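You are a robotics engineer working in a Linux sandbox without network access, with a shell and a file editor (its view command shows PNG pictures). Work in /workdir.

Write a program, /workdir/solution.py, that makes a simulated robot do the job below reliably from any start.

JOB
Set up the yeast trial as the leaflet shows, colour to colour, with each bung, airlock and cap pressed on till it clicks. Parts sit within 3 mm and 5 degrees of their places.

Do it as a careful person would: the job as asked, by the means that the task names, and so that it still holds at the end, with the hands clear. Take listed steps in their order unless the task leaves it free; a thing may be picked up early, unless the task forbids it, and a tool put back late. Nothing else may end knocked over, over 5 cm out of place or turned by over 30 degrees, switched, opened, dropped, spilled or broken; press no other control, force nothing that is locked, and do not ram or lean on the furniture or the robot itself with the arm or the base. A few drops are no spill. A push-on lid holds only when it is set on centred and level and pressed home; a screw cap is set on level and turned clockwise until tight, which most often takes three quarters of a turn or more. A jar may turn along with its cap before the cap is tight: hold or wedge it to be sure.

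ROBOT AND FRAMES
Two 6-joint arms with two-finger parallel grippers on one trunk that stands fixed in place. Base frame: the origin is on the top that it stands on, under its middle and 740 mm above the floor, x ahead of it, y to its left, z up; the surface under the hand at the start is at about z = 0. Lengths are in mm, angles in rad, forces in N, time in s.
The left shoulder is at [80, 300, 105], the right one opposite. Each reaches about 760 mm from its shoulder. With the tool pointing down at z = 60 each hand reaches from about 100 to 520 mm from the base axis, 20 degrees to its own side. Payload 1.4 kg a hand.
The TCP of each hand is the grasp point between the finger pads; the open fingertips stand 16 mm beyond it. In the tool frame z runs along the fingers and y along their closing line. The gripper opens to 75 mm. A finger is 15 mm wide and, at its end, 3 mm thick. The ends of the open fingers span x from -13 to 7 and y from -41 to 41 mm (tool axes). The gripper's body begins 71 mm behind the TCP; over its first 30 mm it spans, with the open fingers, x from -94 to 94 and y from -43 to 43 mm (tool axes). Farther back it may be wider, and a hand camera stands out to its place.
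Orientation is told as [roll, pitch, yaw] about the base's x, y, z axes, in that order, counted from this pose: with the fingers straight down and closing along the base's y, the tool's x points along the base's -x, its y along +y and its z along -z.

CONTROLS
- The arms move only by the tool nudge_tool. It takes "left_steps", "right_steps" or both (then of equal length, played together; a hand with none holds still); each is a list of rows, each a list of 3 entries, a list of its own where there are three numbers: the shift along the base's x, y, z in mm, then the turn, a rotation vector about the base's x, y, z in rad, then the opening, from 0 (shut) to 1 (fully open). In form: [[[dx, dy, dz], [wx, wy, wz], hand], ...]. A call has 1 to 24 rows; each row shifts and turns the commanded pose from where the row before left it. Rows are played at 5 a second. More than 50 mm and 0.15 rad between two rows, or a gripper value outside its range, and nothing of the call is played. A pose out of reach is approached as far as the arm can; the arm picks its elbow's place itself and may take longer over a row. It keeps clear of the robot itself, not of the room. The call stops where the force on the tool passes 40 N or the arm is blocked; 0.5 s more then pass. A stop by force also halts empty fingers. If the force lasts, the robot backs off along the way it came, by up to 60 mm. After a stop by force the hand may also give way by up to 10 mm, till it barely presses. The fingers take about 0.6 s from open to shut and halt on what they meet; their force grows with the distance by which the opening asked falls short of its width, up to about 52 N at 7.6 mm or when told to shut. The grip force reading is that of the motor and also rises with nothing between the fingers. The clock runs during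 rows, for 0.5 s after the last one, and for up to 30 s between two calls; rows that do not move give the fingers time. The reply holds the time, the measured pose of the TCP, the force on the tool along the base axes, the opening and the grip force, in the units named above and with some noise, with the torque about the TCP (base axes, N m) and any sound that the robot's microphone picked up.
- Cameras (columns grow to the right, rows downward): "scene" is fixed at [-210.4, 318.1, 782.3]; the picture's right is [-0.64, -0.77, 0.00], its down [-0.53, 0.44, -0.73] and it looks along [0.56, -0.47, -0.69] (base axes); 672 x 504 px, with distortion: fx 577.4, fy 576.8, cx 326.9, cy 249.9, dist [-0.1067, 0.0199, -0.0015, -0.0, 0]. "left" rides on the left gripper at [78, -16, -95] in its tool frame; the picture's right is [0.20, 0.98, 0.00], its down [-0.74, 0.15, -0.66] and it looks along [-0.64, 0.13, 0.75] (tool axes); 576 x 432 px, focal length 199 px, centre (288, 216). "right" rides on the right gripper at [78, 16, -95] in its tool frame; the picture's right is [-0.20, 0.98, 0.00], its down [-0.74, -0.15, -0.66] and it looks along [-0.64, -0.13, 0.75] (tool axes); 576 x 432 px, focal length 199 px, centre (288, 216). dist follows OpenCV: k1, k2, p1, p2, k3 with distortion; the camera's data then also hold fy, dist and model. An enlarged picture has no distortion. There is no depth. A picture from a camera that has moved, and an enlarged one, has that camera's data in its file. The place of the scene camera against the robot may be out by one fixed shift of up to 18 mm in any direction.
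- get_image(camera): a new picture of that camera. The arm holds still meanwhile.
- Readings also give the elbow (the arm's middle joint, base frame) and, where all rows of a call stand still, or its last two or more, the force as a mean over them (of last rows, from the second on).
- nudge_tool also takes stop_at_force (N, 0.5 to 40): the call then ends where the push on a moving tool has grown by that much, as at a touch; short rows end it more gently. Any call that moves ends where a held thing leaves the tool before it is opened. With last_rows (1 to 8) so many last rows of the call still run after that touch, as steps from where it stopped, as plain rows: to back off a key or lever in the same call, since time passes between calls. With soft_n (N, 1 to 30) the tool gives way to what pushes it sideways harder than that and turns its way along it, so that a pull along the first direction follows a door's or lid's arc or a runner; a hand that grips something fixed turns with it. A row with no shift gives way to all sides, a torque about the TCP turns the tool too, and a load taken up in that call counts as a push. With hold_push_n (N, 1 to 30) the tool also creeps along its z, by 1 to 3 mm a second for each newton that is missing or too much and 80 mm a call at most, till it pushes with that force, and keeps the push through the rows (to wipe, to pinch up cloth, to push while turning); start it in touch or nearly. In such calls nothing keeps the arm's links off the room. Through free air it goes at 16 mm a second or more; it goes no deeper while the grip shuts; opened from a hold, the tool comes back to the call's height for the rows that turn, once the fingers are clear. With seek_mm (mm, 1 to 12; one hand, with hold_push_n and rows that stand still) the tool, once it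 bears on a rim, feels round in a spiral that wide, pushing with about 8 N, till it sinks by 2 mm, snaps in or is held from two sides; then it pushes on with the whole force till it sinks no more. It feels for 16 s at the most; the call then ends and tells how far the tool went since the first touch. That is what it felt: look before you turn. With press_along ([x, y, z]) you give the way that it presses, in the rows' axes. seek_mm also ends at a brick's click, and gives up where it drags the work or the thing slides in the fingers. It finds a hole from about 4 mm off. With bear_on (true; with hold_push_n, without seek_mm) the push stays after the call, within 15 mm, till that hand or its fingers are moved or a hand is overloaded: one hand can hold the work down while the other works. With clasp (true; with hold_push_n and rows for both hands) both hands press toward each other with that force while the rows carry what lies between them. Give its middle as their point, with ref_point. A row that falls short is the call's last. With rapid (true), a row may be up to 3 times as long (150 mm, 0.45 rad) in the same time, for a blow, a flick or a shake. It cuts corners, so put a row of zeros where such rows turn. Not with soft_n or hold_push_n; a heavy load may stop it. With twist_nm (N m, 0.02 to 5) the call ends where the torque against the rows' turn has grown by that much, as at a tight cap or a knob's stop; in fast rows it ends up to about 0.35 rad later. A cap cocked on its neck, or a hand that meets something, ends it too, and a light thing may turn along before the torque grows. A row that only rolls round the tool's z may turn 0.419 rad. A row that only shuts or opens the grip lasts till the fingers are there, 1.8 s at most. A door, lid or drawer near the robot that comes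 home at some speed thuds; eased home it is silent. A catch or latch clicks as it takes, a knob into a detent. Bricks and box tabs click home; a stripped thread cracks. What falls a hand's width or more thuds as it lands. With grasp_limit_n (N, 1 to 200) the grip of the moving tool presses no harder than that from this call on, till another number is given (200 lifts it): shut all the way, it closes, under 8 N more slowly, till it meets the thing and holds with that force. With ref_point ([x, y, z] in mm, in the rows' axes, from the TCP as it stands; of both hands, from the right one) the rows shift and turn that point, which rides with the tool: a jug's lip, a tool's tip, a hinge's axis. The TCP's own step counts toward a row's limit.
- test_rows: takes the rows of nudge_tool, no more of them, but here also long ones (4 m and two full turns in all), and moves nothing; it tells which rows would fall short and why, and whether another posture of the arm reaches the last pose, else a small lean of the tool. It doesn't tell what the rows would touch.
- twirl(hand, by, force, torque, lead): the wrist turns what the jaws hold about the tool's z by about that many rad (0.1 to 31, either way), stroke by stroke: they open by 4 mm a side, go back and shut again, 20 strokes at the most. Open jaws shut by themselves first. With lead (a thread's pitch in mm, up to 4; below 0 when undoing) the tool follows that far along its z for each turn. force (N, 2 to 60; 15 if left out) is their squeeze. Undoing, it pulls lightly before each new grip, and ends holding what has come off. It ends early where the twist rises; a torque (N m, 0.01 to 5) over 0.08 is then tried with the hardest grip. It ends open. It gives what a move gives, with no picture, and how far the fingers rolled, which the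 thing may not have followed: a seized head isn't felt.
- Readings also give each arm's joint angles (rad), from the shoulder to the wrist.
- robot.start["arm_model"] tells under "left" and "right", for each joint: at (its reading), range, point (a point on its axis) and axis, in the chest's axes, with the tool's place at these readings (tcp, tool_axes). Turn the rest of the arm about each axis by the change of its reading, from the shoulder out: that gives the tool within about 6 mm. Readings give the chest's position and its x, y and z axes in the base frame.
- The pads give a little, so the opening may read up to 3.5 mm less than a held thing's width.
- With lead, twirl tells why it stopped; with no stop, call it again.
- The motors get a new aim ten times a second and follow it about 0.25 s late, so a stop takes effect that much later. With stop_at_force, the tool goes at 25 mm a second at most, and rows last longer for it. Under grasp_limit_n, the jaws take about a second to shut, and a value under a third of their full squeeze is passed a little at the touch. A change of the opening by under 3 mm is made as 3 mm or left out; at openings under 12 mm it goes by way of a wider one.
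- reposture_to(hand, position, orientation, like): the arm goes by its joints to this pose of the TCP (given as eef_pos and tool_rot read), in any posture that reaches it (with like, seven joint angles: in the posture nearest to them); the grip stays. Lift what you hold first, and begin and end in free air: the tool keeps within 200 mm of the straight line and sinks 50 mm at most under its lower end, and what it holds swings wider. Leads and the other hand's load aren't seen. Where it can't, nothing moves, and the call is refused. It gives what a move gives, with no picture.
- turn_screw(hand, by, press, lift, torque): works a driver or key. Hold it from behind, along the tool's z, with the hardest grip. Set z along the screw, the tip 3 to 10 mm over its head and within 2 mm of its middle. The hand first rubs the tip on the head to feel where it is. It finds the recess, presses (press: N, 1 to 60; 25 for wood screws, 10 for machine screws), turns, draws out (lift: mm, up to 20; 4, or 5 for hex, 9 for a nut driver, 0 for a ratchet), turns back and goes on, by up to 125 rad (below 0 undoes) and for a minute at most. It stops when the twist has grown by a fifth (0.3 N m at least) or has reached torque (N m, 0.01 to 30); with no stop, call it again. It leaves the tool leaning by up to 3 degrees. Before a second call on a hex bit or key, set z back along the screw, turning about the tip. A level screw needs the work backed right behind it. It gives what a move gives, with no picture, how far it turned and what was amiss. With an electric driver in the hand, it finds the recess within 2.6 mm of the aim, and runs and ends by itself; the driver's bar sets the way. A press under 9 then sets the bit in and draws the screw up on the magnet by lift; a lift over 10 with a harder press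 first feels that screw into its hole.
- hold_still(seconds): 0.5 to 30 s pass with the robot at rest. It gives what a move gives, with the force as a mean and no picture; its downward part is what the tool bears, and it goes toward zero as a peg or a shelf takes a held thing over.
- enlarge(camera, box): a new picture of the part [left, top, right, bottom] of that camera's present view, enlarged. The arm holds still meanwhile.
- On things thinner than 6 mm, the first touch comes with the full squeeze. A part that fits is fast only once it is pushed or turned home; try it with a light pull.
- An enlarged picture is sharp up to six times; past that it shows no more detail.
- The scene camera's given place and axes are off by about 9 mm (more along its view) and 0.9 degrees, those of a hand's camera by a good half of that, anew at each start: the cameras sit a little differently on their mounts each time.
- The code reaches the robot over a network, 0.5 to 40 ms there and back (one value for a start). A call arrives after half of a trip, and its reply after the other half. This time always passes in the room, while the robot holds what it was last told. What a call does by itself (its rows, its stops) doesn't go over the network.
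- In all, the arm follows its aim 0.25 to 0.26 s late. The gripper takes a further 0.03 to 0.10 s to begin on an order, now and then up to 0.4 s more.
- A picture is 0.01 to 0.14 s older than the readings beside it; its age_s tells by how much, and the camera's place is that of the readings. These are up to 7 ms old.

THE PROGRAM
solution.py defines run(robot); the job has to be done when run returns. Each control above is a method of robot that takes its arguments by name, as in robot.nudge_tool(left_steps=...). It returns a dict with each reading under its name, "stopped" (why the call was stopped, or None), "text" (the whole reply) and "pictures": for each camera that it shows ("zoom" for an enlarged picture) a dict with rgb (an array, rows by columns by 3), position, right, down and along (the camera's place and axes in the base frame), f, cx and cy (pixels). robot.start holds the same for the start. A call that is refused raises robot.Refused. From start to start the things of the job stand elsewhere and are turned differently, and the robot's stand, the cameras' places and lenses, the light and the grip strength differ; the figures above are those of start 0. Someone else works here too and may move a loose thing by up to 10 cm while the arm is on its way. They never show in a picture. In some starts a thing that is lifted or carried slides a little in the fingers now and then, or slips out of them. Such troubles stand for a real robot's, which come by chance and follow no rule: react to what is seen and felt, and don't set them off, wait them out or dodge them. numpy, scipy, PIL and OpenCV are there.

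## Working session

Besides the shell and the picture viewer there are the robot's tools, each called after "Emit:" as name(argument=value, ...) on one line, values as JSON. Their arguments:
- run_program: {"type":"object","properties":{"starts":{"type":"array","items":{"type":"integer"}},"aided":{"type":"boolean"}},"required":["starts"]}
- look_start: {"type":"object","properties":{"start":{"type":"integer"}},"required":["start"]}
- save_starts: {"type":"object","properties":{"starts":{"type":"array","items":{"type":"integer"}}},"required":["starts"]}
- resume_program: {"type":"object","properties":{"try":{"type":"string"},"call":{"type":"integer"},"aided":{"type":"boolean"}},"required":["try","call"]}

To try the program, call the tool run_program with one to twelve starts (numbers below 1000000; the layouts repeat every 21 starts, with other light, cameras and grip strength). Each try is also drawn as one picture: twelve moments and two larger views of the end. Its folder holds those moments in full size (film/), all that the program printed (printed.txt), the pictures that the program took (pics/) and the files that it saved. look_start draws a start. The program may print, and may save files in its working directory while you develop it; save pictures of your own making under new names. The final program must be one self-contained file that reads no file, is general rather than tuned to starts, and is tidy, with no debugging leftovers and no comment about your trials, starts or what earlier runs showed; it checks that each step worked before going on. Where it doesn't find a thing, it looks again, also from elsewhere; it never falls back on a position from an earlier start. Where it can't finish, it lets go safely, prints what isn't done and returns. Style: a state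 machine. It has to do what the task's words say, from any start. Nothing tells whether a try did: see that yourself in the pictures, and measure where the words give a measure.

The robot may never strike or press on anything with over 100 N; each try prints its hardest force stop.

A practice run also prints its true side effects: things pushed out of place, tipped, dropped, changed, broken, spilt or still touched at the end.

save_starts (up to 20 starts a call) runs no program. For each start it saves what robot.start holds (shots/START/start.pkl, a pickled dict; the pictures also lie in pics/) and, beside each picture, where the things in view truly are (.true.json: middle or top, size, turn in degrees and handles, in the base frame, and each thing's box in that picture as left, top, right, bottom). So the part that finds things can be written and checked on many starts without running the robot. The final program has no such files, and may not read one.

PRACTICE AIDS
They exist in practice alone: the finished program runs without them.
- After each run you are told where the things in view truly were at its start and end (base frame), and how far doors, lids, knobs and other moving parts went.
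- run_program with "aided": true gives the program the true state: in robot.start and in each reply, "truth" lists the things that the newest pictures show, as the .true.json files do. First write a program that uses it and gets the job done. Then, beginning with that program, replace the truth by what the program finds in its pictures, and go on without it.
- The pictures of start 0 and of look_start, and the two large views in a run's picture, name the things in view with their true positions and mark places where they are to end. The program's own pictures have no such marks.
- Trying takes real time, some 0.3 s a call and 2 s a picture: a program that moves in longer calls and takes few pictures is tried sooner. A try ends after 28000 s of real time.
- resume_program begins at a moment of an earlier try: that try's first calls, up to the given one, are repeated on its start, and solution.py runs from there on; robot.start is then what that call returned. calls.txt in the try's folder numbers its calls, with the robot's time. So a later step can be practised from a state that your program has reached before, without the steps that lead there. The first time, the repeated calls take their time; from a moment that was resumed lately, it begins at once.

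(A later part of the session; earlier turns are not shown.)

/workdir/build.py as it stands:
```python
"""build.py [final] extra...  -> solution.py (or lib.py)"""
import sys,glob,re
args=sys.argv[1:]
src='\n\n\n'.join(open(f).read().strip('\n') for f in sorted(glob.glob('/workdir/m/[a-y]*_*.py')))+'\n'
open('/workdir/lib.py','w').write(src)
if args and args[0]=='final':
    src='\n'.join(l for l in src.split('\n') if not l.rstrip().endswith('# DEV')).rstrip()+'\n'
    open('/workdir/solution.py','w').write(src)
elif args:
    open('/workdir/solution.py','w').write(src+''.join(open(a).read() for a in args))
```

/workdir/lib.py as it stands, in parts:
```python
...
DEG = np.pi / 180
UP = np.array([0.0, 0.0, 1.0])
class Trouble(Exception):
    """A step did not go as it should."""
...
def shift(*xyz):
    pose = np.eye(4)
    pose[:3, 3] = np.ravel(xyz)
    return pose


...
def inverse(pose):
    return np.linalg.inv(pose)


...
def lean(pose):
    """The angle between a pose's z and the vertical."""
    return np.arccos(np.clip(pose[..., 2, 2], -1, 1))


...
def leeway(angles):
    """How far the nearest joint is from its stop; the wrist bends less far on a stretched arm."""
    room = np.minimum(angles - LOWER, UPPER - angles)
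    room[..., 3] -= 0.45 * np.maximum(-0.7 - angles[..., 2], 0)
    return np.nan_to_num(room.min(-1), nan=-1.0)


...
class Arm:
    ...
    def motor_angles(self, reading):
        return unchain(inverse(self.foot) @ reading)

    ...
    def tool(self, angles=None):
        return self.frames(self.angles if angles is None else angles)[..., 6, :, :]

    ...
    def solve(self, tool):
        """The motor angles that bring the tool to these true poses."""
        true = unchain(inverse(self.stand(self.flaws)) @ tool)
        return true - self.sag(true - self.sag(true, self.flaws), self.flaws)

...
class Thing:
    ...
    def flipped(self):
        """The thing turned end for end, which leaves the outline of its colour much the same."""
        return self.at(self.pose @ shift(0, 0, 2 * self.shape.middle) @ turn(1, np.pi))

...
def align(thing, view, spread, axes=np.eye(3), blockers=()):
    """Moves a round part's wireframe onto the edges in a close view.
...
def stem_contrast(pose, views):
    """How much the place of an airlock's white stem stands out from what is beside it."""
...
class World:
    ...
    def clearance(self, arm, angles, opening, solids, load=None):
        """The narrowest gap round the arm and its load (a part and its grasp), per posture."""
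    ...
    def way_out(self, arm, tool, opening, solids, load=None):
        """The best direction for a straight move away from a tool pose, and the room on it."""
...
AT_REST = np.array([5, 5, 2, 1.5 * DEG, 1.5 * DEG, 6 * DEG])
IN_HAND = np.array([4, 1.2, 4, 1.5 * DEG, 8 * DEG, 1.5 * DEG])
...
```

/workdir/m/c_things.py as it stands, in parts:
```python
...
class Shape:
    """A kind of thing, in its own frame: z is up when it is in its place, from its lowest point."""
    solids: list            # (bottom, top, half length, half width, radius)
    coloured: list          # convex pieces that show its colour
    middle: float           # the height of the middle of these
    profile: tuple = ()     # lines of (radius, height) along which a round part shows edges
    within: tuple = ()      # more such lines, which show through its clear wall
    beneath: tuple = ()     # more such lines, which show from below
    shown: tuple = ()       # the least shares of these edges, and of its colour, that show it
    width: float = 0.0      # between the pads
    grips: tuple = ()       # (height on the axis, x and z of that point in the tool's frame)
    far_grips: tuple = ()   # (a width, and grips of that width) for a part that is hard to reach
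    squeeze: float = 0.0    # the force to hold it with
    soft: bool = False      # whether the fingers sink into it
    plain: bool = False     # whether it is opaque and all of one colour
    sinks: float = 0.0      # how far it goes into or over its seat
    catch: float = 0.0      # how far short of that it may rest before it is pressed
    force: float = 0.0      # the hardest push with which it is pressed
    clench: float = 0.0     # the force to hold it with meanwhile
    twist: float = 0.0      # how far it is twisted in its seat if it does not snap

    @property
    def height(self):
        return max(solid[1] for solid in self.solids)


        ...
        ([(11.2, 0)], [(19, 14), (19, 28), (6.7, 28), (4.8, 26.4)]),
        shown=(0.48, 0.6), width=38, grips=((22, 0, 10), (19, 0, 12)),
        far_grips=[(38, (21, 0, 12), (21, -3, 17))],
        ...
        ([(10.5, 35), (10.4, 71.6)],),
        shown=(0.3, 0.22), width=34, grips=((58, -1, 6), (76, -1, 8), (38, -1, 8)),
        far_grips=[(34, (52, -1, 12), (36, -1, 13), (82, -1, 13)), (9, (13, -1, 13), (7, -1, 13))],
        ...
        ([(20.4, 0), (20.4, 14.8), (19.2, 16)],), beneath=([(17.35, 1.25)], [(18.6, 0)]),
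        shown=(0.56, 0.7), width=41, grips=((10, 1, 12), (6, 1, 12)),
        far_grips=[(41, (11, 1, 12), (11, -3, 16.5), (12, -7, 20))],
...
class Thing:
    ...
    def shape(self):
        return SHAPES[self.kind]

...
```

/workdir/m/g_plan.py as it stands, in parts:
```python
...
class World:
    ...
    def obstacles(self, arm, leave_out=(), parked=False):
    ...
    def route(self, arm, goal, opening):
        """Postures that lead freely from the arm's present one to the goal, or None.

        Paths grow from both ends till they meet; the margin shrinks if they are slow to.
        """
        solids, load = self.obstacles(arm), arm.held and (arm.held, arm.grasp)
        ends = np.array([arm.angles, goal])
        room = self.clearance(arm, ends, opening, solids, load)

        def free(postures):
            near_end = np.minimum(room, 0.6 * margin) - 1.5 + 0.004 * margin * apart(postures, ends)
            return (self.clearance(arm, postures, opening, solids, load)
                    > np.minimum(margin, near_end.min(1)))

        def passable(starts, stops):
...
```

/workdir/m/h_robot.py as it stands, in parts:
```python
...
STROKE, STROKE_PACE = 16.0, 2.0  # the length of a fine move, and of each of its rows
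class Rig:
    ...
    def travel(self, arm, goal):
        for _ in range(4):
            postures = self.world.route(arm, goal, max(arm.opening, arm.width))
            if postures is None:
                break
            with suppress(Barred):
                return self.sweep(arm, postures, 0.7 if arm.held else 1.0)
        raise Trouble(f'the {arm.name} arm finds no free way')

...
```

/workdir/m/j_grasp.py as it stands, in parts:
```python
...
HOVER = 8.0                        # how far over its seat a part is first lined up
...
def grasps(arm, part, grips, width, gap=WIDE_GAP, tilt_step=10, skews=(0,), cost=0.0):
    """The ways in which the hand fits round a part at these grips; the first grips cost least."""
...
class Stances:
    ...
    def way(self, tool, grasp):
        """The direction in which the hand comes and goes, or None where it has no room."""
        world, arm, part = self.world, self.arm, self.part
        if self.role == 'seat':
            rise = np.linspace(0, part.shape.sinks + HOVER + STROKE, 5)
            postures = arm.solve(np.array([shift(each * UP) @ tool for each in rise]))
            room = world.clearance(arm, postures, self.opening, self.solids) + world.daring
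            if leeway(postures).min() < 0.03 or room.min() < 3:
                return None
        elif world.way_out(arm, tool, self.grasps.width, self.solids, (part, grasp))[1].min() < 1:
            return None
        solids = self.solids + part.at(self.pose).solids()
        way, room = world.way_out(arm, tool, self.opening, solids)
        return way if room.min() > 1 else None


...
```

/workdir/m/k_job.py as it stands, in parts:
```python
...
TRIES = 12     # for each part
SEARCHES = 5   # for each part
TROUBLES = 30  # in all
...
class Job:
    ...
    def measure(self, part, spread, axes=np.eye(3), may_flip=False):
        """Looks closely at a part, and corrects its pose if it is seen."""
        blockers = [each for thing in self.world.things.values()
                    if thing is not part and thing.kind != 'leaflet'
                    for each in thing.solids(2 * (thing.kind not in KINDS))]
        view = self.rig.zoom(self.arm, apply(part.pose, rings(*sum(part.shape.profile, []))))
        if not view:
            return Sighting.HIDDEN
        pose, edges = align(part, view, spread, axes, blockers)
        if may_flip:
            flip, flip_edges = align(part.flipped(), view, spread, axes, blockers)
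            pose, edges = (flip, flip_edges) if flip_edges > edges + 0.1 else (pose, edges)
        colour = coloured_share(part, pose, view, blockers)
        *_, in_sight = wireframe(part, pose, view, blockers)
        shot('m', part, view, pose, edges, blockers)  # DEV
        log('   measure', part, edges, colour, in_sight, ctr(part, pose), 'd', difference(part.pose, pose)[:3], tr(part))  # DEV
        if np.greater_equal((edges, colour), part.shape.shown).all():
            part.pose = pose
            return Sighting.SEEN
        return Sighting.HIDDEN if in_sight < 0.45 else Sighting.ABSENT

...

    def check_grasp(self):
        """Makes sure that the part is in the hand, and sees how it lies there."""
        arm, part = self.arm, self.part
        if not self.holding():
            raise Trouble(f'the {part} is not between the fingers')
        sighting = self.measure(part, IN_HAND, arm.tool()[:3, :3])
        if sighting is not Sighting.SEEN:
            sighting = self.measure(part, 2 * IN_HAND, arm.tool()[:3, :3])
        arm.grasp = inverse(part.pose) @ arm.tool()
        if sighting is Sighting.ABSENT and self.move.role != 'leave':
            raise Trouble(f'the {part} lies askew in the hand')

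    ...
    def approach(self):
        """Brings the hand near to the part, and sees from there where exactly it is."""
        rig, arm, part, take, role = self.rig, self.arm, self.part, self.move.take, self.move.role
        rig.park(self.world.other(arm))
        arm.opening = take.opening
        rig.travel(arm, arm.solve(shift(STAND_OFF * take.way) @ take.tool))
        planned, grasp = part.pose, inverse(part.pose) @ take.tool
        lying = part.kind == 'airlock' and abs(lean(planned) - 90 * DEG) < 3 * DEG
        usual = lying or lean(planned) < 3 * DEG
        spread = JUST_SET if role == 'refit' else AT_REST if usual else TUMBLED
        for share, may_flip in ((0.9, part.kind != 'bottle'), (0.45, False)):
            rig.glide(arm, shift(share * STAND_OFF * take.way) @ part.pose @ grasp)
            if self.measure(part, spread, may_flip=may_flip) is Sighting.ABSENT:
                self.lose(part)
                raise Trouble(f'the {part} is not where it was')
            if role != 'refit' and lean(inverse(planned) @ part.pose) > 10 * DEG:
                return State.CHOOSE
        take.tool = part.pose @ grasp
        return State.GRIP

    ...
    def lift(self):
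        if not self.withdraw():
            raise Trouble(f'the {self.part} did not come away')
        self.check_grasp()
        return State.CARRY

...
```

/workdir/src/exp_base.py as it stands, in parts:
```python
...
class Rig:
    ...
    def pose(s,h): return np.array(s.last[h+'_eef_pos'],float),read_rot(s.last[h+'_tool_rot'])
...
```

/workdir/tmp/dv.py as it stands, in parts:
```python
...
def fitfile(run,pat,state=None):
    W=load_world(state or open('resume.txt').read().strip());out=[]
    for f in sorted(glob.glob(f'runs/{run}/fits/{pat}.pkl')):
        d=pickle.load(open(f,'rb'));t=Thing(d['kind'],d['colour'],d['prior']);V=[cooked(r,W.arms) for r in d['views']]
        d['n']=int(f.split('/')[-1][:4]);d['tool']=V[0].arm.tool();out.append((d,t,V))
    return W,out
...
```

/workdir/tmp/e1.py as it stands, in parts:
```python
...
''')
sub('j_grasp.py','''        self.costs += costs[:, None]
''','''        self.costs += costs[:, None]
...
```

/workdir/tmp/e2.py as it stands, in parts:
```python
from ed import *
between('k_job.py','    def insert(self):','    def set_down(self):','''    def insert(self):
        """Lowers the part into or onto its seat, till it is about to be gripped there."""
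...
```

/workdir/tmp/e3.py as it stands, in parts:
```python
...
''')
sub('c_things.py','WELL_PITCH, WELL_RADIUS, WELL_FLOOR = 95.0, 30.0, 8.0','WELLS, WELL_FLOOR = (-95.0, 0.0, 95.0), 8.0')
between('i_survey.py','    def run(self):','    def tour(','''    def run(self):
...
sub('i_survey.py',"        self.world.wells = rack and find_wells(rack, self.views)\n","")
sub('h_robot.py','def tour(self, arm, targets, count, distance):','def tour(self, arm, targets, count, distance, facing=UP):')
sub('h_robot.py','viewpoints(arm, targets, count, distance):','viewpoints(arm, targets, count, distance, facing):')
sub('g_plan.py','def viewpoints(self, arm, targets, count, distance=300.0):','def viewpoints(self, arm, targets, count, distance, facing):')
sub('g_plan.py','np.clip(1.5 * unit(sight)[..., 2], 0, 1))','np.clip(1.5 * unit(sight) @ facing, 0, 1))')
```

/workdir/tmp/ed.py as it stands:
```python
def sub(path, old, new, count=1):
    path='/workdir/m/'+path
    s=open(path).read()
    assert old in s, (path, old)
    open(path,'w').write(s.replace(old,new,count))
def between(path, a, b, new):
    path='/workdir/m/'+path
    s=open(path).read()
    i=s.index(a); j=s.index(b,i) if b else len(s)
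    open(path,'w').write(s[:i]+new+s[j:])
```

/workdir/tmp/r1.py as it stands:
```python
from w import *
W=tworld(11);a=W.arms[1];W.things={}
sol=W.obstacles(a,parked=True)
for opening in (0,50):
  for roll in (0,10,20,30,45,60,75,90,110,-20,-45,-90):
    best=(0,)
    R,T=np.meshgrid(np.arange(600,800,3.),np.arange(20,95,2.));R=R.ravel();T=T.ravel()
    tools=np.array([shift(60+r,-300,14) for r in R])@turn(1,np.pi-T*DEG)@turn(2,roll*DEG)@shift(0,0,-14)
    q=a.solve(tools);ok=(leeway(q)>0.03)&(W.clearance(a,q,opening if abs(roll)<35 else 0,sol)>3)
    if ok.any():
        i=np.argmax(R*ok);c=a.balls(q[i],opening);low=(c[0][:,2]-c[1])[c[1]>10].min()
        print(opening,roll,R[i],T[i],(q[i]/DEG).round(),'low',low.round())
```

```bash
cd /workdir && cat > tmp/f1.py <<'E'
exec(open('tmp/dv.py').read())
import sys
run=sys.argv[1]
st=sorted(glob.glob(f'runs/{run}/state[0-9]*.pkl'))[0]
W,F=fitfile(run,'*_m_airlock',st)
for d,t,V in F:
    v=V[-1];v.arm.held=t if d['held'] else (d.get('load') and Thing(*d['load'])) or None
    v.arm.angles=v.arm.motor_angles(v.reading)
    B=d['blockers']
    sp=(IN_HAND,v.arm.tool()[:3,:3]) if d['held'] else (AT_REST,np.eye(3))
    if not d['held'] and t.pose[2,3]>60: continue
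    t.pose=d['pose']
    p,e=align(t,v,*sp,B); f=t.flipped(); pf,ef=align(f,v,*sp,B)
    print(d['n'],t,'held' if d['held'] else 'free','lean %.0f'%(lean(t.pose)/DEG),'edges %.2f flip %.2f  diff %+.2f'%(e,ef,ef-e),'stem %.2f %.2f'%(stem_contrast(p,[v]),stem_contrast(pf,[v])),flush=True)
E
./py tmp/f1.py 044_start2115 & ./py tmp/f1.py 044_start2113 > tmp/o1.txt; wait; cat tmp/o1.txt; ./mo 044_start2115 613-640
```

```text
530 yellow airlock free lean 91 edges 0.61 flip 0.37  diff -0.24 stem 0.25 -0.01
533 yellow airlock free lean 91 edges 0.70 flip 0.43  diff -0.27 stem 0.25 -0.08
539 yellow airlock held lean 90 edges 0.64 flip 0.40  diff -0.23 stem 0.25 -0.06
546 yellow airlock held lean 1 edges 0.57 flip 0.39  diff -0.19 stem -0.10 -0.04
564 yellow airlock held lean 1 edges 0.56 flip 0.39  diff -0.16 stem -0.10 -0.08
588 red airlock free lean 90 edges 0.53 flip 0.49  diff -0.04 stem 0.25 0.00
591 red airlock free lean 91 edges 0.10 flip 0.11  diff +0.01 stem 0.02 -0.10
613 red airlock free lean 89 edges 0.43 flip 0.57  diff +0.14 stem -0.01 0.13
616 red airlock free lean 89 edges 0.55 flip 0.60  diff +0.05 stem 0.01 -0.10
624 red airlock held lean 90 edges 0.52 flip 0.61  diff +0.08 stem 0.04 -0.10
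631 red airlock held lean 0 edges 0.48 flip 0.57  diff +0.09 stem 0.06 0.25
640 red airlock held lean 1 edges 0.48 flip 0.59  diff +0.11 stem -0.05 0.25
678 red airlock held lean 1 edges 0.43 flip 0.68  diff +0.25 stem 0.12 -0.10
683 red airlock held lean 3 edges 0.42 flip 0.58  diff +0.16 stem 0.02 -0.10
692 red airlock held lean 4 edges 0.43 flip 0.59  diff +0.15 stem -0.10 0.00
702 red airlock held lean 0 edges 0.41 flip 0.58  diff +0.17 stem -0.07 -0.10
731 blue airlock free lean 90 edges 0.65 flip 0.39  diff -0.25 stem 0.25 -0.00
734 blue airlock free lean 90 edges 0.69 flip 0.42  diff -0.27 stem 0.25 0.01
740 blue airlock held lean 90 edges 0.59 flip 0.45  diff -0.15 stem 0.25 0.02
745 blue airlock held lean 1 edges 0.63 flip 0.43  diff -0.20 stem -0.02 0.00
754 blue airlock held lean 0 edges 0.63 flip 0.44  diff -0.19 stem -0.10 0.01
786 red airlock held lean 179 edges 0.71 flip 0.51  diff -0.20 stem 0.25 0.06
793 red airlock held lean 0 edges 0.68 flip 0.41  diff -0.27 stem -0.06 0.02
802 red airlock held lean 0 edges 0.69 flip 0.42  diff -0.28 stem -0.10 -0.01
179 red airlock free lean 90 edges 0.84 flip 0.56  diff -0.28 stem 0.25 -0.10
182 red airlock free lean 90 edges 0.86 flip 0.57  diff -0.28 stem 0.25 0.04
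188 red airlock held lean 91 edges 0.83 flip 0.58  diff -0.25 stem 0.00 0.13
193 red airlock held lean 91 edges 0.80 flip 0.57  diff -0.23 stem 0.00 0.09
201 red airlock free lean 90 edges 0.83 flip 0.54  diff -0.29 stem 0.25 0.21
206 blue airlock free lean 90 edges 0.71 flip 0.49  diff -0.22 stem 0.25 -0.05
209 blue airlock free lean 90 edges 0.73 flip 0.47  diff -0.26 stem 0.25 -0.10
215 blue airlock held lean 91 edges 0.59 flip 0.36  diff -0.23 stem 0.25 -0.05
220 blue airlock held lean 91 edges 0.64 flip 0.40  diff -0.24 stem 0.25 -0.03
228 blue airlock free lean 90 edges 0.73 flip 0.48  diff -0.24 stem 0.25 -0.04
637 blue airlock free lean 90 edges 0.59 flip 0.41  diff -0.17 stem 0.25 -0.04
640 blue airlock free lean 91 edges 0.71 flip 0.46  diff -0.26 stem 0.25 -0.10
646 blue airlock held lean 90 edges 0.61 flip 0.38  diff -0.23 stem 0.16 -0.05
653 blue airlock held lean 0 edges 0.61 flip 0.44  diff -0.17 stem -0.10 0.05
665 blue airlock held lean 1 edges 0.58 flip 0.46  diff -0.12 stem -0.10 0.04
689 red airlock free lean 91 edges 0.48 flip 0.37  diff -0.11 stem 0.25 -0.06
692 red airlock free lean 91 edges 0.56 flip 0.39  diff -0.17 stem 0.25 -0.10
698 red airlock held lean 90 edges 0.54 flip 0.45  diff -0.08 stem 0.15 0.00
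705 red airlock held lean 1 edges 0.52 flip 0.36  diff -0.16 stem 0.25 -0.09
714 red airlock held lean 1 edges 0.54 flip 0.33  diff -0.21 stem 0.22 -0.03
737 yellow airlock free lean 91 edges 0.65 flip 0.45  diff -0.20 stem 0.25 -0.10
740 yellow airlock free lean 91 edges 0.72 flip 0.47  diff -0.25 stem 0.25 0.00
746 yellow airlock held lean 91 edges 0.62 flip 0.44  diff -0.18 stem 0.25 -0.02
751 yellow airlock held lean 0 edges 0.65 flip 0.41  diff -0.23 stem -0.10 -0.06
763 yellow airlock held lean 0 edges 0.64 flip 0.40  diff -0.25 stem -0.10 -0.10
```

View /workdir/tmp/mo.png

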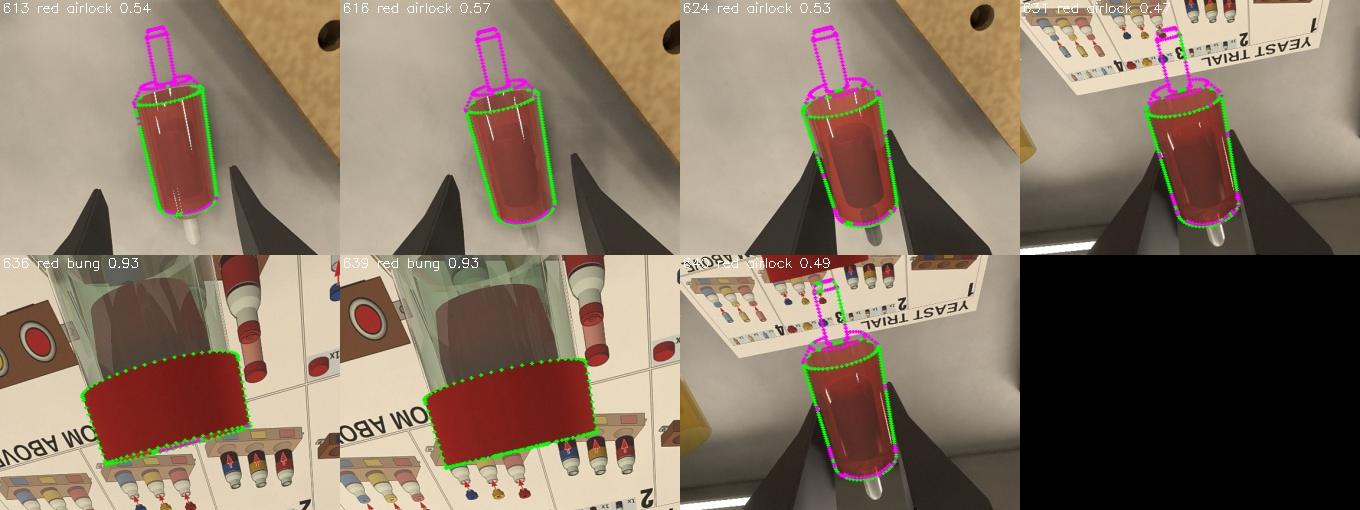

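```bash
cd /workdir && cp -r m tmp/m_bak12 && cat > tmp/e.py <<'E'
from ed import *
sub('c_things.py', """    width: float = 0.0      # between the pads
""", """    flip: float = 0.0       # how much more of these edges it takes to show it turned end for end
    width: float = 0.0      # between the pads
""")
sub('c_things.py', "shown=(0.48, 0.6), width=38,", "shown=(0.48, 0.6), flip=0.1, width=38,")
sub('c_things.py', "shown=(0.3, 0.22), width=34,", "shown=(0.3, 0.22), flip=0.03, width=34,")
sub('c_things.py', "shown=(0.56, 0.7), width=41,", "shown=(0.56, 0.7), flip=0.1, width=41,")
sub('k_job.py', """        if may_flip:
            flip, flip_edges = align(part.flipped(), view, spread, axes, blockers)
            pose, edges = (flip, flip_edges) if flip_edges > edges + 0.1 else (pose, edges)
""", """        if may_flip and part.shape.flip:
            flip, flip_edges = align(part.flipped(), view, spread, axes, blockers)
            if flip_edges > edges + part.shape.flip:
                pose, edges = flip, flip_edges
""")
sub('k_job.py', """    def check_grasp(self):
""", """    def check_grasp(self, may_flip=False):
""")
sub('k_job.py', """        sighting = self.measure(part, IN_HAND, arm.tool()[:3, :3])
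""", """        sighting = self.measure(part, IN_HAND, arm.tool()[:3, :3], may_flip)
""")
sub('k_job.py', """        for share, may_flip in ((0.9, part.kind != 'bottle'), (0.45, False)):
""", """        for share, may_flip in ((0.9, True), (0.45, part.kind == 'airlock')):
""")
sub('k_job.py', """            if role != 'refit' and lean(inverse(planned) @ part.pose) > 10 * DEG:
""", """            if lean(inverse(planned) @ part.pose) > (90 if role == 'refit' else 10) * DEG:
""")
sub('k_job.py', """            raise Trouble(f'the {self.part} did not come away')
        self.check_grasp()
""", """            raise Trouble(f'the {self.part} did not come away')
        self.check_grasp(may_flip=self.part.kind == 'airlock')
""")
between('j_grasp.py', "        if self.role == 'seat':\n            rise", "        solids = self.solids + part.at", """        seating = self.role == 'seat'
        if self.role != 'take':
            rise = np.linspace(0, part.shape.sinks * seating + HOVER + STROKE, 5)
            postures = arm.solve(np.array([shift(each * UP) @ tool for each in rise]))
            if leeway(postures).min() < 0.03:
                return None
        if seating:
            room = world.clearance(arm, postures, self.opening, self.solids) + world.daring - 2
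        else:
            room = world.way_out(arm, tool, self.grasps.width, self.solids, (part, grasp))[1]
        if room.min() < 1:
            return None
""")
sub('h_robot.py', """        for _ in range(4):
            postures = self.world.route""", """        for _ in range(4 * np.isfinite(goal).all()):
            postures = self.world.route""")
E
PYTHONPATH=tmp python3 tmp/e.py && python3 build.py x/dev.py x/r1.py && cat x/r1.py && cat tmp/p1.py && sed -n 1,200p tmp/fake.py
```

```text
def run(robot):
    LOG[0]=open('log.txt','w');opts=open('/workdir/resume.txt').read().split() if robot.start['time_s']>0 else []
    job=resumed(robot,opts[0]) if opts else Job(Counted(robot))
    if len(opts)>1:
        choose=job.choose
        def limited():
            s=choose()
            return State.DONE if s is State.APPROACH and job.part.kind not in opts[1:] else s
        job.choose=limited
    try: job.run()
    except Exception: log(traceback.format_exc());print(traceback.format_exc()[-600:])
    pickle.dump(TRACE,open('trace.pkl','wb'))
    print('home',sum(p.home for p in job.world.parts()),'snaps',job.rig.snaps,'troubles',job.tries['troubles'],'calls',LOG[1],'t',LOG[2])
from r2 import *
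def desc(m):
    g=m.take.grasp
    al=np.degrees(np.arctan2(length(g[:2,2])*np.sign(-g[2,0]),-g[2,2]))
    x='' if m.role=='seat' else f" w{m.take.width} h{g[2,3]:.0f} {m.part.kind} @{m.goal[0,3]:.0f},{m.goal[1,3]:.0f}"
    return f"{m.take.arm.name[0]}{al:.0f}{dict(seat='',leave='>')[m.role]}({m.cost:.0f}{x})"
for s in map(int,sys.argv[1:] if __name__=="__main__" else []):
    W=real(s) if s>100 else tworld(s);out=[];t0=time.time()
    if s==114: W.wells={c:shift(x*np.sign(W.wells['red'][0,3] or 1),0,WELL_FLOOR) for c,x in zip(COLOURS,(95,0,-95))}
    J=Job.__new__(Job);J.world=W;J.tries=Counter();J.vetted=set()
    for k,c in W.missing():
        p=W.things[f'{c} {k}']=Thing(k,c,shift(-300,0,0));J.vetted.add(p)
    for i in range(24):
        for p in W.parts():
            if p.pose[0,3]<-299 and (p.kind=='bottle' or W.support(p).home): p.pose=W.seat(p);p.home=True
        m=J.plan()
        if m is None: break
        J.vetted.discard(m.part)
        out.append(m.part.colour[0]+':'+desc(m));m.part.pose=m.goal;m.part.home=m.role=='seat'
    print(s,' '.join(out),'LEFT',[str(p) for p in W.parts() if not p.home],round(time.time()-t0),flush=True)
# logic test of the state machine: kinematic robot, stubbed sight, random faults
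from w import *
import w,dv,io,contextlib,collections
G=Job.run.__globals__
def run(path,seed,p):
    rng=np.random.default_rng(seed);W=load_world(path);true={k:t.pose.copy() for k,t in W.things.items()};J=Job.__new__(Job);count=collections.Counter()
    class Robot:
        class Refused(Exception): pass
        pose={a.name:a.reading.copy() for a in W.arms};width={a.name:75. for a in W.arms};start={}
        def reply(s,stopped=None,text=''):
            r=dict(stopped=stopped,text=text,time_s=0,pictures={})
            for h,P in s.pose.items():
                r.update({h+'_eef_pos':P[:3,3],h+'_tool_rot':Rotation.from_matrix((P@inverse(FINGERS_DOWN))[:3,:3]).as_euler('xyz'),h+'_grip_width':s.width[h],h+'_ft_force':[0,0,0],h+'_moment':0,h+'_gripper_force':0})
            return r
        def test_rows(s,**k):
            n=len(list(k.values())[0]);assert 1<=n<=24
            return dict(text='every row is in reach' if rng.random()>p/8 else 'right hand would fall short: row '+', '.join(map(str,range(rng.integers(n)+1,n+1)))+' (row 3: x)')
        def nudge_tool(s,**k):
            count['calls']+=1;h='left' if 'left_steps' in k else 'right';rows=k[h+'_steps'];arm=W.arms[h=='right'];stop=None;text=''
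            assert 1<=len(rows)<=24
            if rng.random()<p/8: rows=rows[:rng.integers(len(rows))];stop='force'
            for d,r,o in rows:
                assert length(np.array(d))<=50 and length(np.array(r))<=.15 and 0<=o<=1,(d,r,o)
                s.pose[h]=moved(s.pose[h],np.r_[d,r])
                if o>0: s.width[h]=o*75
                elif s.width[h]>J.width+4: s.width[h]=J.width-1 if rng.random()>p else 0
            if arm.held and rng.random()<p/6: s.width[h]=0;stop='left the tool'
            if arm.push and rng.random()<.4: text='heard: snap'
            return s.reply(stop,text)
    R=Robot();rig=Rig.__new__(Rig);rig.robot,rig.arms,rig.world,rig.snaps=R,W.arms,W,0
    G['Rig']=lambda r:rig;Job.__init__(J,R)
    for a in W.arms: a.update(R.reply());a.aim=a.reading
    J.survey=lambda:State.CHOOSE;rig.look=lambda a:None
    def measure(part,*a,**k):
        if part is not J.arm.held and not part.home and part.middle[2]<100: true[str(part)]=part.pose
        return Sighting.SEEN if rng.random()>p else rng.choice([Sighting.ABSENT,Sighting.HIDDEN])
    J.measure=measure
    G['find_parts']=lambda v,c,k,kn,u:[(1,Thing(k[0],c,true[f'{c} {k[0]}']))]*(rng.random()<.5)
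    G['LOG']=[None,0,0];G['ctr']=G['tr']=lambda *a:'';G['log']=print;G['traceback']=traceback;G['save_state']=lambda *a:0;G['trace']=lambda *a:0
    buf=io.StringIO();t0=time.time()
    with contextlib.redirect_stdout(buf):
        try: J.run()
        except Exception: print('CRASH',traceback.format_exc())
    L=buf.getvalue();open(f'tmp/fake_{seed}.txt','w').write(L)
    tr_=collections.Counter(' '.join(x for x in l.split() if x not in COLOURS+KINDS+('left','right','TROUBLE','the')) for l in L.split('\n') if l.startswith('TROUBLE'))
    print(path[5:17],p,'home',sum(x.home for x in W.parts()),count['calls'],round(time.time()-t0),dict(tr_),L[L.find('CRASH'):][-500:] if 'CRASH' in L else '',flush=True)
if __name__=='__main__':
    for i,s in enumerate(sys.argv[2:]): run(glob.glob(f'runs/0[234]*_start{s}/state.pkl')[-1],int(s),float(sys.argv[1]))
```

```bash
cd /workdir && cat > tmp/e.py <<'E'
from ed import *
sub('h_robot.py', "range(4 * np.isfinite(goal).all())", "range(4)")
sub('g_plan.py', """        solids, load = self.obstacles(arm), arm.held and (arm.held, arm.grasp)
        ends = np.array""", """        if not np.isfinite(goal).all():
            return None
        solids, load = self.obstacles(arm), arm.held and (arm.held, arm.grasp)
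        ends = np.array""")
E
PYTHONPATH=tmp python3 tmp/e.py && python3 build.py x/dev.py x/r1.py && (./py tmp/p1.py 0 1 2 3 4 5 6 7 8 9 > tmp/o1.txt 2>&1 & ./py tmp/p1.py 10 11 12 13 14 15 16 17 18 20 > tmp/o2.txt 2>&1; wait; cat tmp/o1.txt tmp/o2.txt)
```

```text
0 r:r-100>(12 w34 h58 airlock @378,38) r:r40(2) y:r30(2) b:r50(2) r:r20(3) b:r20(3) y:l50(5) b:r90(4) r:r90(4) y:r90(4) y:r30(3) r:r30(4) LEFT [] 12
1 r:l40(2) b:r40(2) y:l40(2) y:l20(3) r:l20(3) b:l30(4) y:r80(4) r:r100(7) b:r80(4) r:l30(3) b:r30(3) y:r30(4) LEFT [] 10
2 b:r-70>(11 w34 h61 airlock @272,188) r:r40(2) y:l50(2) b:r30(2) y:r20(3) r:l20(3) b:r40(4) b:l90(4) r:r90(4) y:r90(4) b:r30(3) y:r30(3) r:r30(4) LEFT [] 13
3 r:l40(2) b:r40(2) y:r40(2) y:r10(3) b:r10(3) r:r20(3) b:r90(5) y:r80(5) r:r-50(6) b:r30(3) y:r30(3) LEFT [] 11
4 r:l50(2) b:l80(2) y:r10(3) r:r20(3) b:r20(3) y:r90(4) r:r-50(6) b:r-80(9) b:r30(3) r:r30(4) y:r30(4) LEFT [] 10
5 r:r40(2) b:r40(2) y:r30(2) b:r20(3) r:r20(3) y:l50(5) y:r60(5) b:r70(5) r:r90(7) y:r30(3) r:r30(3) b:r30(4) LEFT [] 11
6 y:r40(2) r:l40(2) b:r30(2) b:r10(3) y:r10(3) r:r20(3) y:r90(4) b:r-50(6) r:r-70(7) y:r30(3) b:r30(3) r:r30(8) LEFT [] 12
7 r:r40(2) b:r40(2) y:l50(2) y:r10(3) b:r30(3) r:l40(4) r:r90(4) b:r90(4) y:r70(4) b:r30(3) r:r30(3) y:r30(4) LEFT [] 10
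8 r:l50>(15 w41 h19 cap @220,-150) y:r-104>(17 w9 h5 airlock @310,-284) b:l40(2) r:r40(2) y:r70(2) b:l30(4) y:r90(4) r:l100(5) b:l-50(6) r:l30(3) y:r40(4) b:r50(7) LEFT [] 18
9 b:r40(2) r:l40(2) y:r40(2) r:l30(4) b:r30(4) y:l40(4) y:r90(4) r:r90(7) b:r-80(13) b:r30(3) r:r30(3) y:r30(4) LEFT [] 28
10 r:r40(2) y:r40(2) b:r20(2) y:r20(3) b:r30(4) r:r30(4) r:r90(5) b:r90(7) y:r100(7) r:r30(3) y:r30(4) b:r30(5) LEFT [] 12
11 b:r138>(14 w9 h3 airlock @242,-128) r:l40(2) b:r50(2) y:l50(2) y:r20(3) r:r20(3) b:r20(3) b:r90(4) r:r100(9) y:r90(11) r:r30(4) b:r40(4) y:l50(7) LEFT [] 21
12 r:r40(2) y:r40(2) b:r40(2) b:r10(3) y:r10(3) r:r20(3) y:r90(4) r:r90(4) b:r-70(6) y:r30(3) b:r30(4) r:r30(4) LEFT [] 13
13 r:r140>(14 w34 h42 airlock @182,98) b:r100>(13 w34 h36 airlock @272,-158) y:r40(2) r:l30(2) b:l60(2) r:r20(3) y:r20(3) b:r40(4) r:l90(4) b:r90(4) y:r90(4) y:r30(3) r:r30(4) b:r40(4) LEFT [] 32
14 y:r0>(11 w41 h22 cap @190,0) r:l50(2) b:r50(2) y:l70(2) y:r20(3) r:r20(3) b:r30(4) y:r90(4) b:r90(4) r:r100(7) r:r30(3) y:r30(3) b:r30(3) LEFT [] 11
15 y:r-10>(11 w41 h22 cap @220,-120) r:l40(2) b:r40(2) y:r40(2) b:r10(3) y:r20(3) r:r20(3) y:r90(4) r:r60(5) b:r100(7) r:r30(3) b:r30(3) y:r30(4) LEFT [] 13
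16 y:r-80>(11 w34 h60 airlock @160,14) r:r40(2) y:r40(2) b:r40(2) y:r10(3) r:r20(3) b:r30(4) y:l90(4) r:r90(4) b:r90(8) r:r30(3) y:r30(4) b:r40(4) LEFT [] 14
17 r:l40(2) y:l50(2) b:r40(2) r:r10(3) y:r10(3) b:r30(3) r:r90(4) b:r-60(6) y:r-70(7) r:r30(3) y:r30(4) b:r30(4) LEFT [] 11
18 y:r-50>(11 w34 h82 airlock @362,128) y:r40(2) r:r30(2) b:l80(2) y:r10(3) r:r20(3) b:r50(12) y:l90(4) b:r-50(6) r:r-80(8) y:r30(3) r:r30(3) LEFT [] 12
Traceback (most recent call last):
  File "/workdir/tmp/p1.py", line 8, in <module>
    W=real(s) if s>100 else tworld(s);out=[];t0=time.time()
                            ~~~~~~^^^
  File "/workdir/tmp/w.py", line 3, in tworld
    T=truth(s);st=pickle.load(open(f'shots/{s}/start.pkl','rb'));arms=[Arm(h,st) for h in ('left','right')]
                              ~~~~^^^^^^^^^^^^^^^^^^^^^^^^^^^^^
FileNotFoundError: [Errno 2] No such file or directory: 'shots/20/start.pkl'
```

```bash
cd /workdir && (./py tmp/fake.py 0.1 2111 2112 2113 > tmp/o1.txt 2>&1 & ./py tmp/fake.py 0.1 2114 2115 2116 > tmp/o2.txt 2>&1; wait; cat tmp/o1.txt tmp/o2.txt)
```

```text
044_start211 0.1 home 12 776 104 {'arm would fall short': 6, 'hand met something': 1, 'arm was stopped on its way': 5, 'fingers missed': 5, 'is not where it was': 6, 'did not come away': 1, 'lies askew in hand': 1} 
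044_start211 0.1 home 8 614 52 {'fingers missed': 2, 'arm would fall short': 3, 'hand met something': 2, 'did not come away': 1, 'is not where it was': 2, 'arm met something': 1} 
044_start211 0.1 home 12 593 74 {'arm was stopped on its way': 2, 'arm would fall short': 2, 'is not where it was': 2, 'fingers missed': 5, 'lies askew in hand': 1, 'arm met something': 1, 'hand met something': 2} 
044_start211 0.1 home 9 402 42 {'did not come away': 1, 'is not where it was': 3, 'arm would fall short': 2, 'fingers missed': 3, 'lies askew in hand': 1} 
044_start211 0.1 home 12 602 60 {'arm was stopped on its way': 3, 'arm met something': 2, 'arm would fall short': 5, 'fingers missed': 2, 'is not where it was': 3, 'did not come away': 1, 'lies askew in hand': 1} 
044_start211 0.1 home 12 582 72 {'is not where it was': 5, 'fingers missed': 5, 'arm would fall short': 2, 'is not between fingers': 1} 
```

```bash
cd /workdir && for s in 2112 2114; do echo == $s; grep -v "^   " tmp/fake_$s.txt | tail -32 | cut -c1-150; done
```

```text
== 2112
ENGAGE blue cap
PRESS blue cap
RELEASE blue cap
STOP force ['stopped', 'text', 'time_s', 'pictures', 'left_eef_pos', 'left_tool_rot', 'left_grip_width', 'left_ft_force', 'left_moment', 'left_gripper
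CHECK blue cap
CHOOSE blue cap
DOUBT blue cap
SEARCH blue cap
CHOOSE blue cap
DOUBT blue cap
SEARCH blue cap
STOP force ['stopped', 'text', 'time_s', 'pictures', 'left_eef_pos', 'left_tool_rot', 'left_grip_width', 'left_ft_force', 'left_moment', 'left_gripper
STOP force ['stopped', 'text', 'time_s', 'pictures', 'left_eef_pos', 'left_tool_rot', 'left_grip_width', 'left_ft_force', 'left_moment', 'left_gripper
CHOOSE blue cap
SEARCH blue cap
BARRED right 25 right hand would fall short: row 12, 13, 14, 15, 16, 17, 18, 19, 20, 21, 22, 23, 24 (row 3: x) [ 19.1 -11.4  20.4 -16.2  -5.1 -65.2]
CHOOSE blue cap
DOUBT blue cap
SEARCH blue cap
CHOOSE blue cap
DOUBT blue cap
SEARCH blue cap
CHOOSE blue cap
DOUBT blue cap
SEARCH blue cap
CHOOSE blue cap
DOUBT blue cap
SEARCH blue cap
CHOOSE blue cap
DOUBT blue cap
FINISH blue cap
Not in place: red bottle, red bung, red airlock, red cap
== 2114
SET_DOWN yellow cap
RELEASE yellow cap
CHECK yellow cap
CHOOSE yellow cap
APPROACH yellow cap
GRIP yellow cap
LIFT yellow cap
CARRY yellow cap
LINE_UP yellow cap
INSERT yellow cap
ENGAGE yellow cap
PRESS yellow cap
RELEASE yellow cap
CHECK yellow cap
CHOOSE yellow cap
DOUBT yellow cap
SEARCH yellow cap
BARRED right 19 right hand would fall short: row 2, 3, 4, 5, 6, 7, 8, 9, 10, 11, 12, 13, 14, 15, 16, 17, 18 (row 3: x) [ 17.5  -3.3 -15.5  78.2   0.6 
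CHOOSE yellow cap
DOUBT yellow cap
SEARCH yellow cap
CHOOSE yellow cap
DOUBT yellow cap
SEARCH yellow cap
BARRED right 19 right hand would fall short: row 2, 3, 4, 5, 6, 7, 8, 9, 10, 11, 12, 13, 14, 15, 16, 17, 18 (row 3: x) [-36.3  -8.6  15.8  41.2  58.9 
CHOOSE yellow cap
DOUBT yellow cap
SEARCH yellow cap
CHOOSE yellow cap
DOUBT yellow cap
FINISH yellow cap
Not in place: blue bung, blue airlock, blue cap
```

```bash
cd /workdir && grep -n -E "red bottle|BARRED|TROUBLE" tmp/fake_2112.txt | head -40 | cut -c1-190; echo; grep -n -E "blue bung|BARRED|TROUBLE" tmp/fake_2114.txt | head -50 | cut -c1-190
```

```text
3:   move red bottle right seat 1.523207253771511 0 w 35 h 123.71952349214631 tilt 40.000000000000014 [50.7  6.8 13.6 29.5 -1.3  4.3] [ 377.9 -107.5]
4:APPROACH red bottle
5:GRIP red bottle
9:TROUBLE the fingers missed the red bottle
10:GRIP: the fingers missed the red bottle
11:RECOVER red bottle
12:LET_GO red bottle
13:CHOOSE red bottle
14:SEARCH red bottle
15:   found red bottle  
16:CHOOSE red bottle
50:BARRED right 11 right hand would fall short: row 8, 9, 10 (row 3: x) [ -4.9 -16.9  31.7  37.9  14.3 -15.7]
51:TROUBLE the right arm would fall short
70:   move red bottle left seat 2.005964366700084 0 w 35 h 123.71952349214631 tilt 40.000000000000014 [-44.   -2.4  23.4  29.5  -0.9   0.4] [ 377.9 -107.5]
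71:APPROACH red bottle
73:GRIP red bottle
76:LIFT red bottle
77:CARRY red bottle
79:LINE_UP red bottle
82:TROUBLE the left hand met something
84:RECOVER red bottle
85:LET_GO red bottle
86:CHOOSE red bottle
87:SEARCH red bottle
88:BARRED right 12 right hand would fall short: row 3, 4, 5, 6, 7, 8, 9, 10, 11 (row 3: x) [-69.3 -12.7 -14.6  62.8   8.9   1.1]
89:BARRED right 23 right hand would fall short: row 10, 11, 12, 13, 14, 15, 16, 17, 18, 19, 20, 21, 22 (row 3: x) [-37.3  -8.4  22.7  37.7  51.   11.6]
92:CHOOSE red bottle
93:SEARCH red bottle
95:   found red bottle  
96:CHOOSE red bottle
97:   move red bottle left seat 2.012826926022162 0 w 35 h 122.7334688246868 tilt 50.0 [-34.   -2.7  27.6  25.  -30.6  29.3] [ 377.9 -107.5]
98:APPROACH red bottle
99:GRIP red bottle
102:TROUBLE the fingers missed the red bottle
103:GRIP: the fingers missed the red bottle
104:RECOVER red bottle
105:LET_GO red bottle
106:CHOOSE red bottle
155:TROUBLE the yellow bung did not come away
190:TROUBLE the yellow airlock is not where it was

10:TROUBLE the yellow cap did not come away
38:BARRED left 10 right hand would fall short: row 9 (row 3: x) [-53.4  16.6  -7.6  29.5   3.   -5.3]
73:TROUBLE the yellow bottle is not where it was
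107:BARRED right 6 right hand would fall short: row 1, 2, 3, 4, 5 (row 3: x) [ 49.9  44.7 -31.3  64.3   0.2  -2. ]
108:TROUBLE the right arm would fall short
144:BARRED right 2 right hand would fall short: row 1 (row 3: x) [ 55.7 -11.6  34.9  56.5 -18.   62.5]
145:TROUBLE the right arm would fall short
150:   move blue bung right seat 3.703935203404187 0 w 38 h 30.66025403784439 tilt 29.999999999999996 [ 56.1  53.  -39.8  43.6  -0.5  -1.6] [ 368.5 -294.7]
151:APPROACH blue bung
152:GRIP blue bung
155:LIFT blue bung
156:CARRY blue bung
158:LINE_UP blue bung
161:INSERT blue bung
163:ENGAGE blue bung
165:TWIST blue bung
167:RELEASE blue bung
168:CHECK blue bung
170:CHOOSE blue bung
171:   move blue bung right refit 0.0 0 w 38 h 31.84807753012208 tilt 9.999999999999996 [ 0.9  6.9 -1.2 72.  -1.4  3.4] [ 368.5 -294.7]
172:APPROACH blue bung
173:GRIP blue bung
176:TROUBLE the fingers missed the blue bung
177:GRIP: the fingers missed the blue bung
178:RECOVER blue bung
179:LET_GO blue bung
180:CHOOSE blue bung
181:SEARCH blue bung
182:   found blue bung  
183:CHOOSE blue bung
208:   move blue bung right seat 4.417497353521041 0 w 38 h 29.66044443118978 tilt 40.000000000000014 [ 56.2  42.1 -16.   20.8  -0.9  -1.6] [ 368.5 -294.7]
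209:APPROACH blue bung
210:GRIP blue bung
213:LIFT blue bung
214:CARRY blue bung
216:LINE_UP blue bung
219:INSERT blue bung
221:ENGAGE blue bung
223:TWIST blue bung
226:PRESS blue bung
228:RELEASE blue bung
229:CHECK blue bung
231:CHOOSE blue bung
232:   move blue bung right refit 0.0 0 w 38 h 31.84807753012208 tilt 9.999999999999996 [ 0.9  6.9 -1.2 72.  -1.4  3.4] [ 368.5 -294.7]
233:APPROACH blue bung
234:TROUBLE the blue bung is not where it was
235:APPROACH: the blue bung is not where it was
236:RECOVER blue bung
237:LET_GO blue bung
238:CHOOSE blue bung
```

```bash
cd /workdir && sed -i 's/^SEARCHES = 5   # for each part/SEARCHES = 9   # for each part; one that finds nothing counts as three/' m/k_job.py && python3 build.py x/dev.py x/r1.py && grep -n "SEARCHES =" solution.py
```

```text
1935:SEARCHES = 9   # for each part; one that finds nothing counts as three
```

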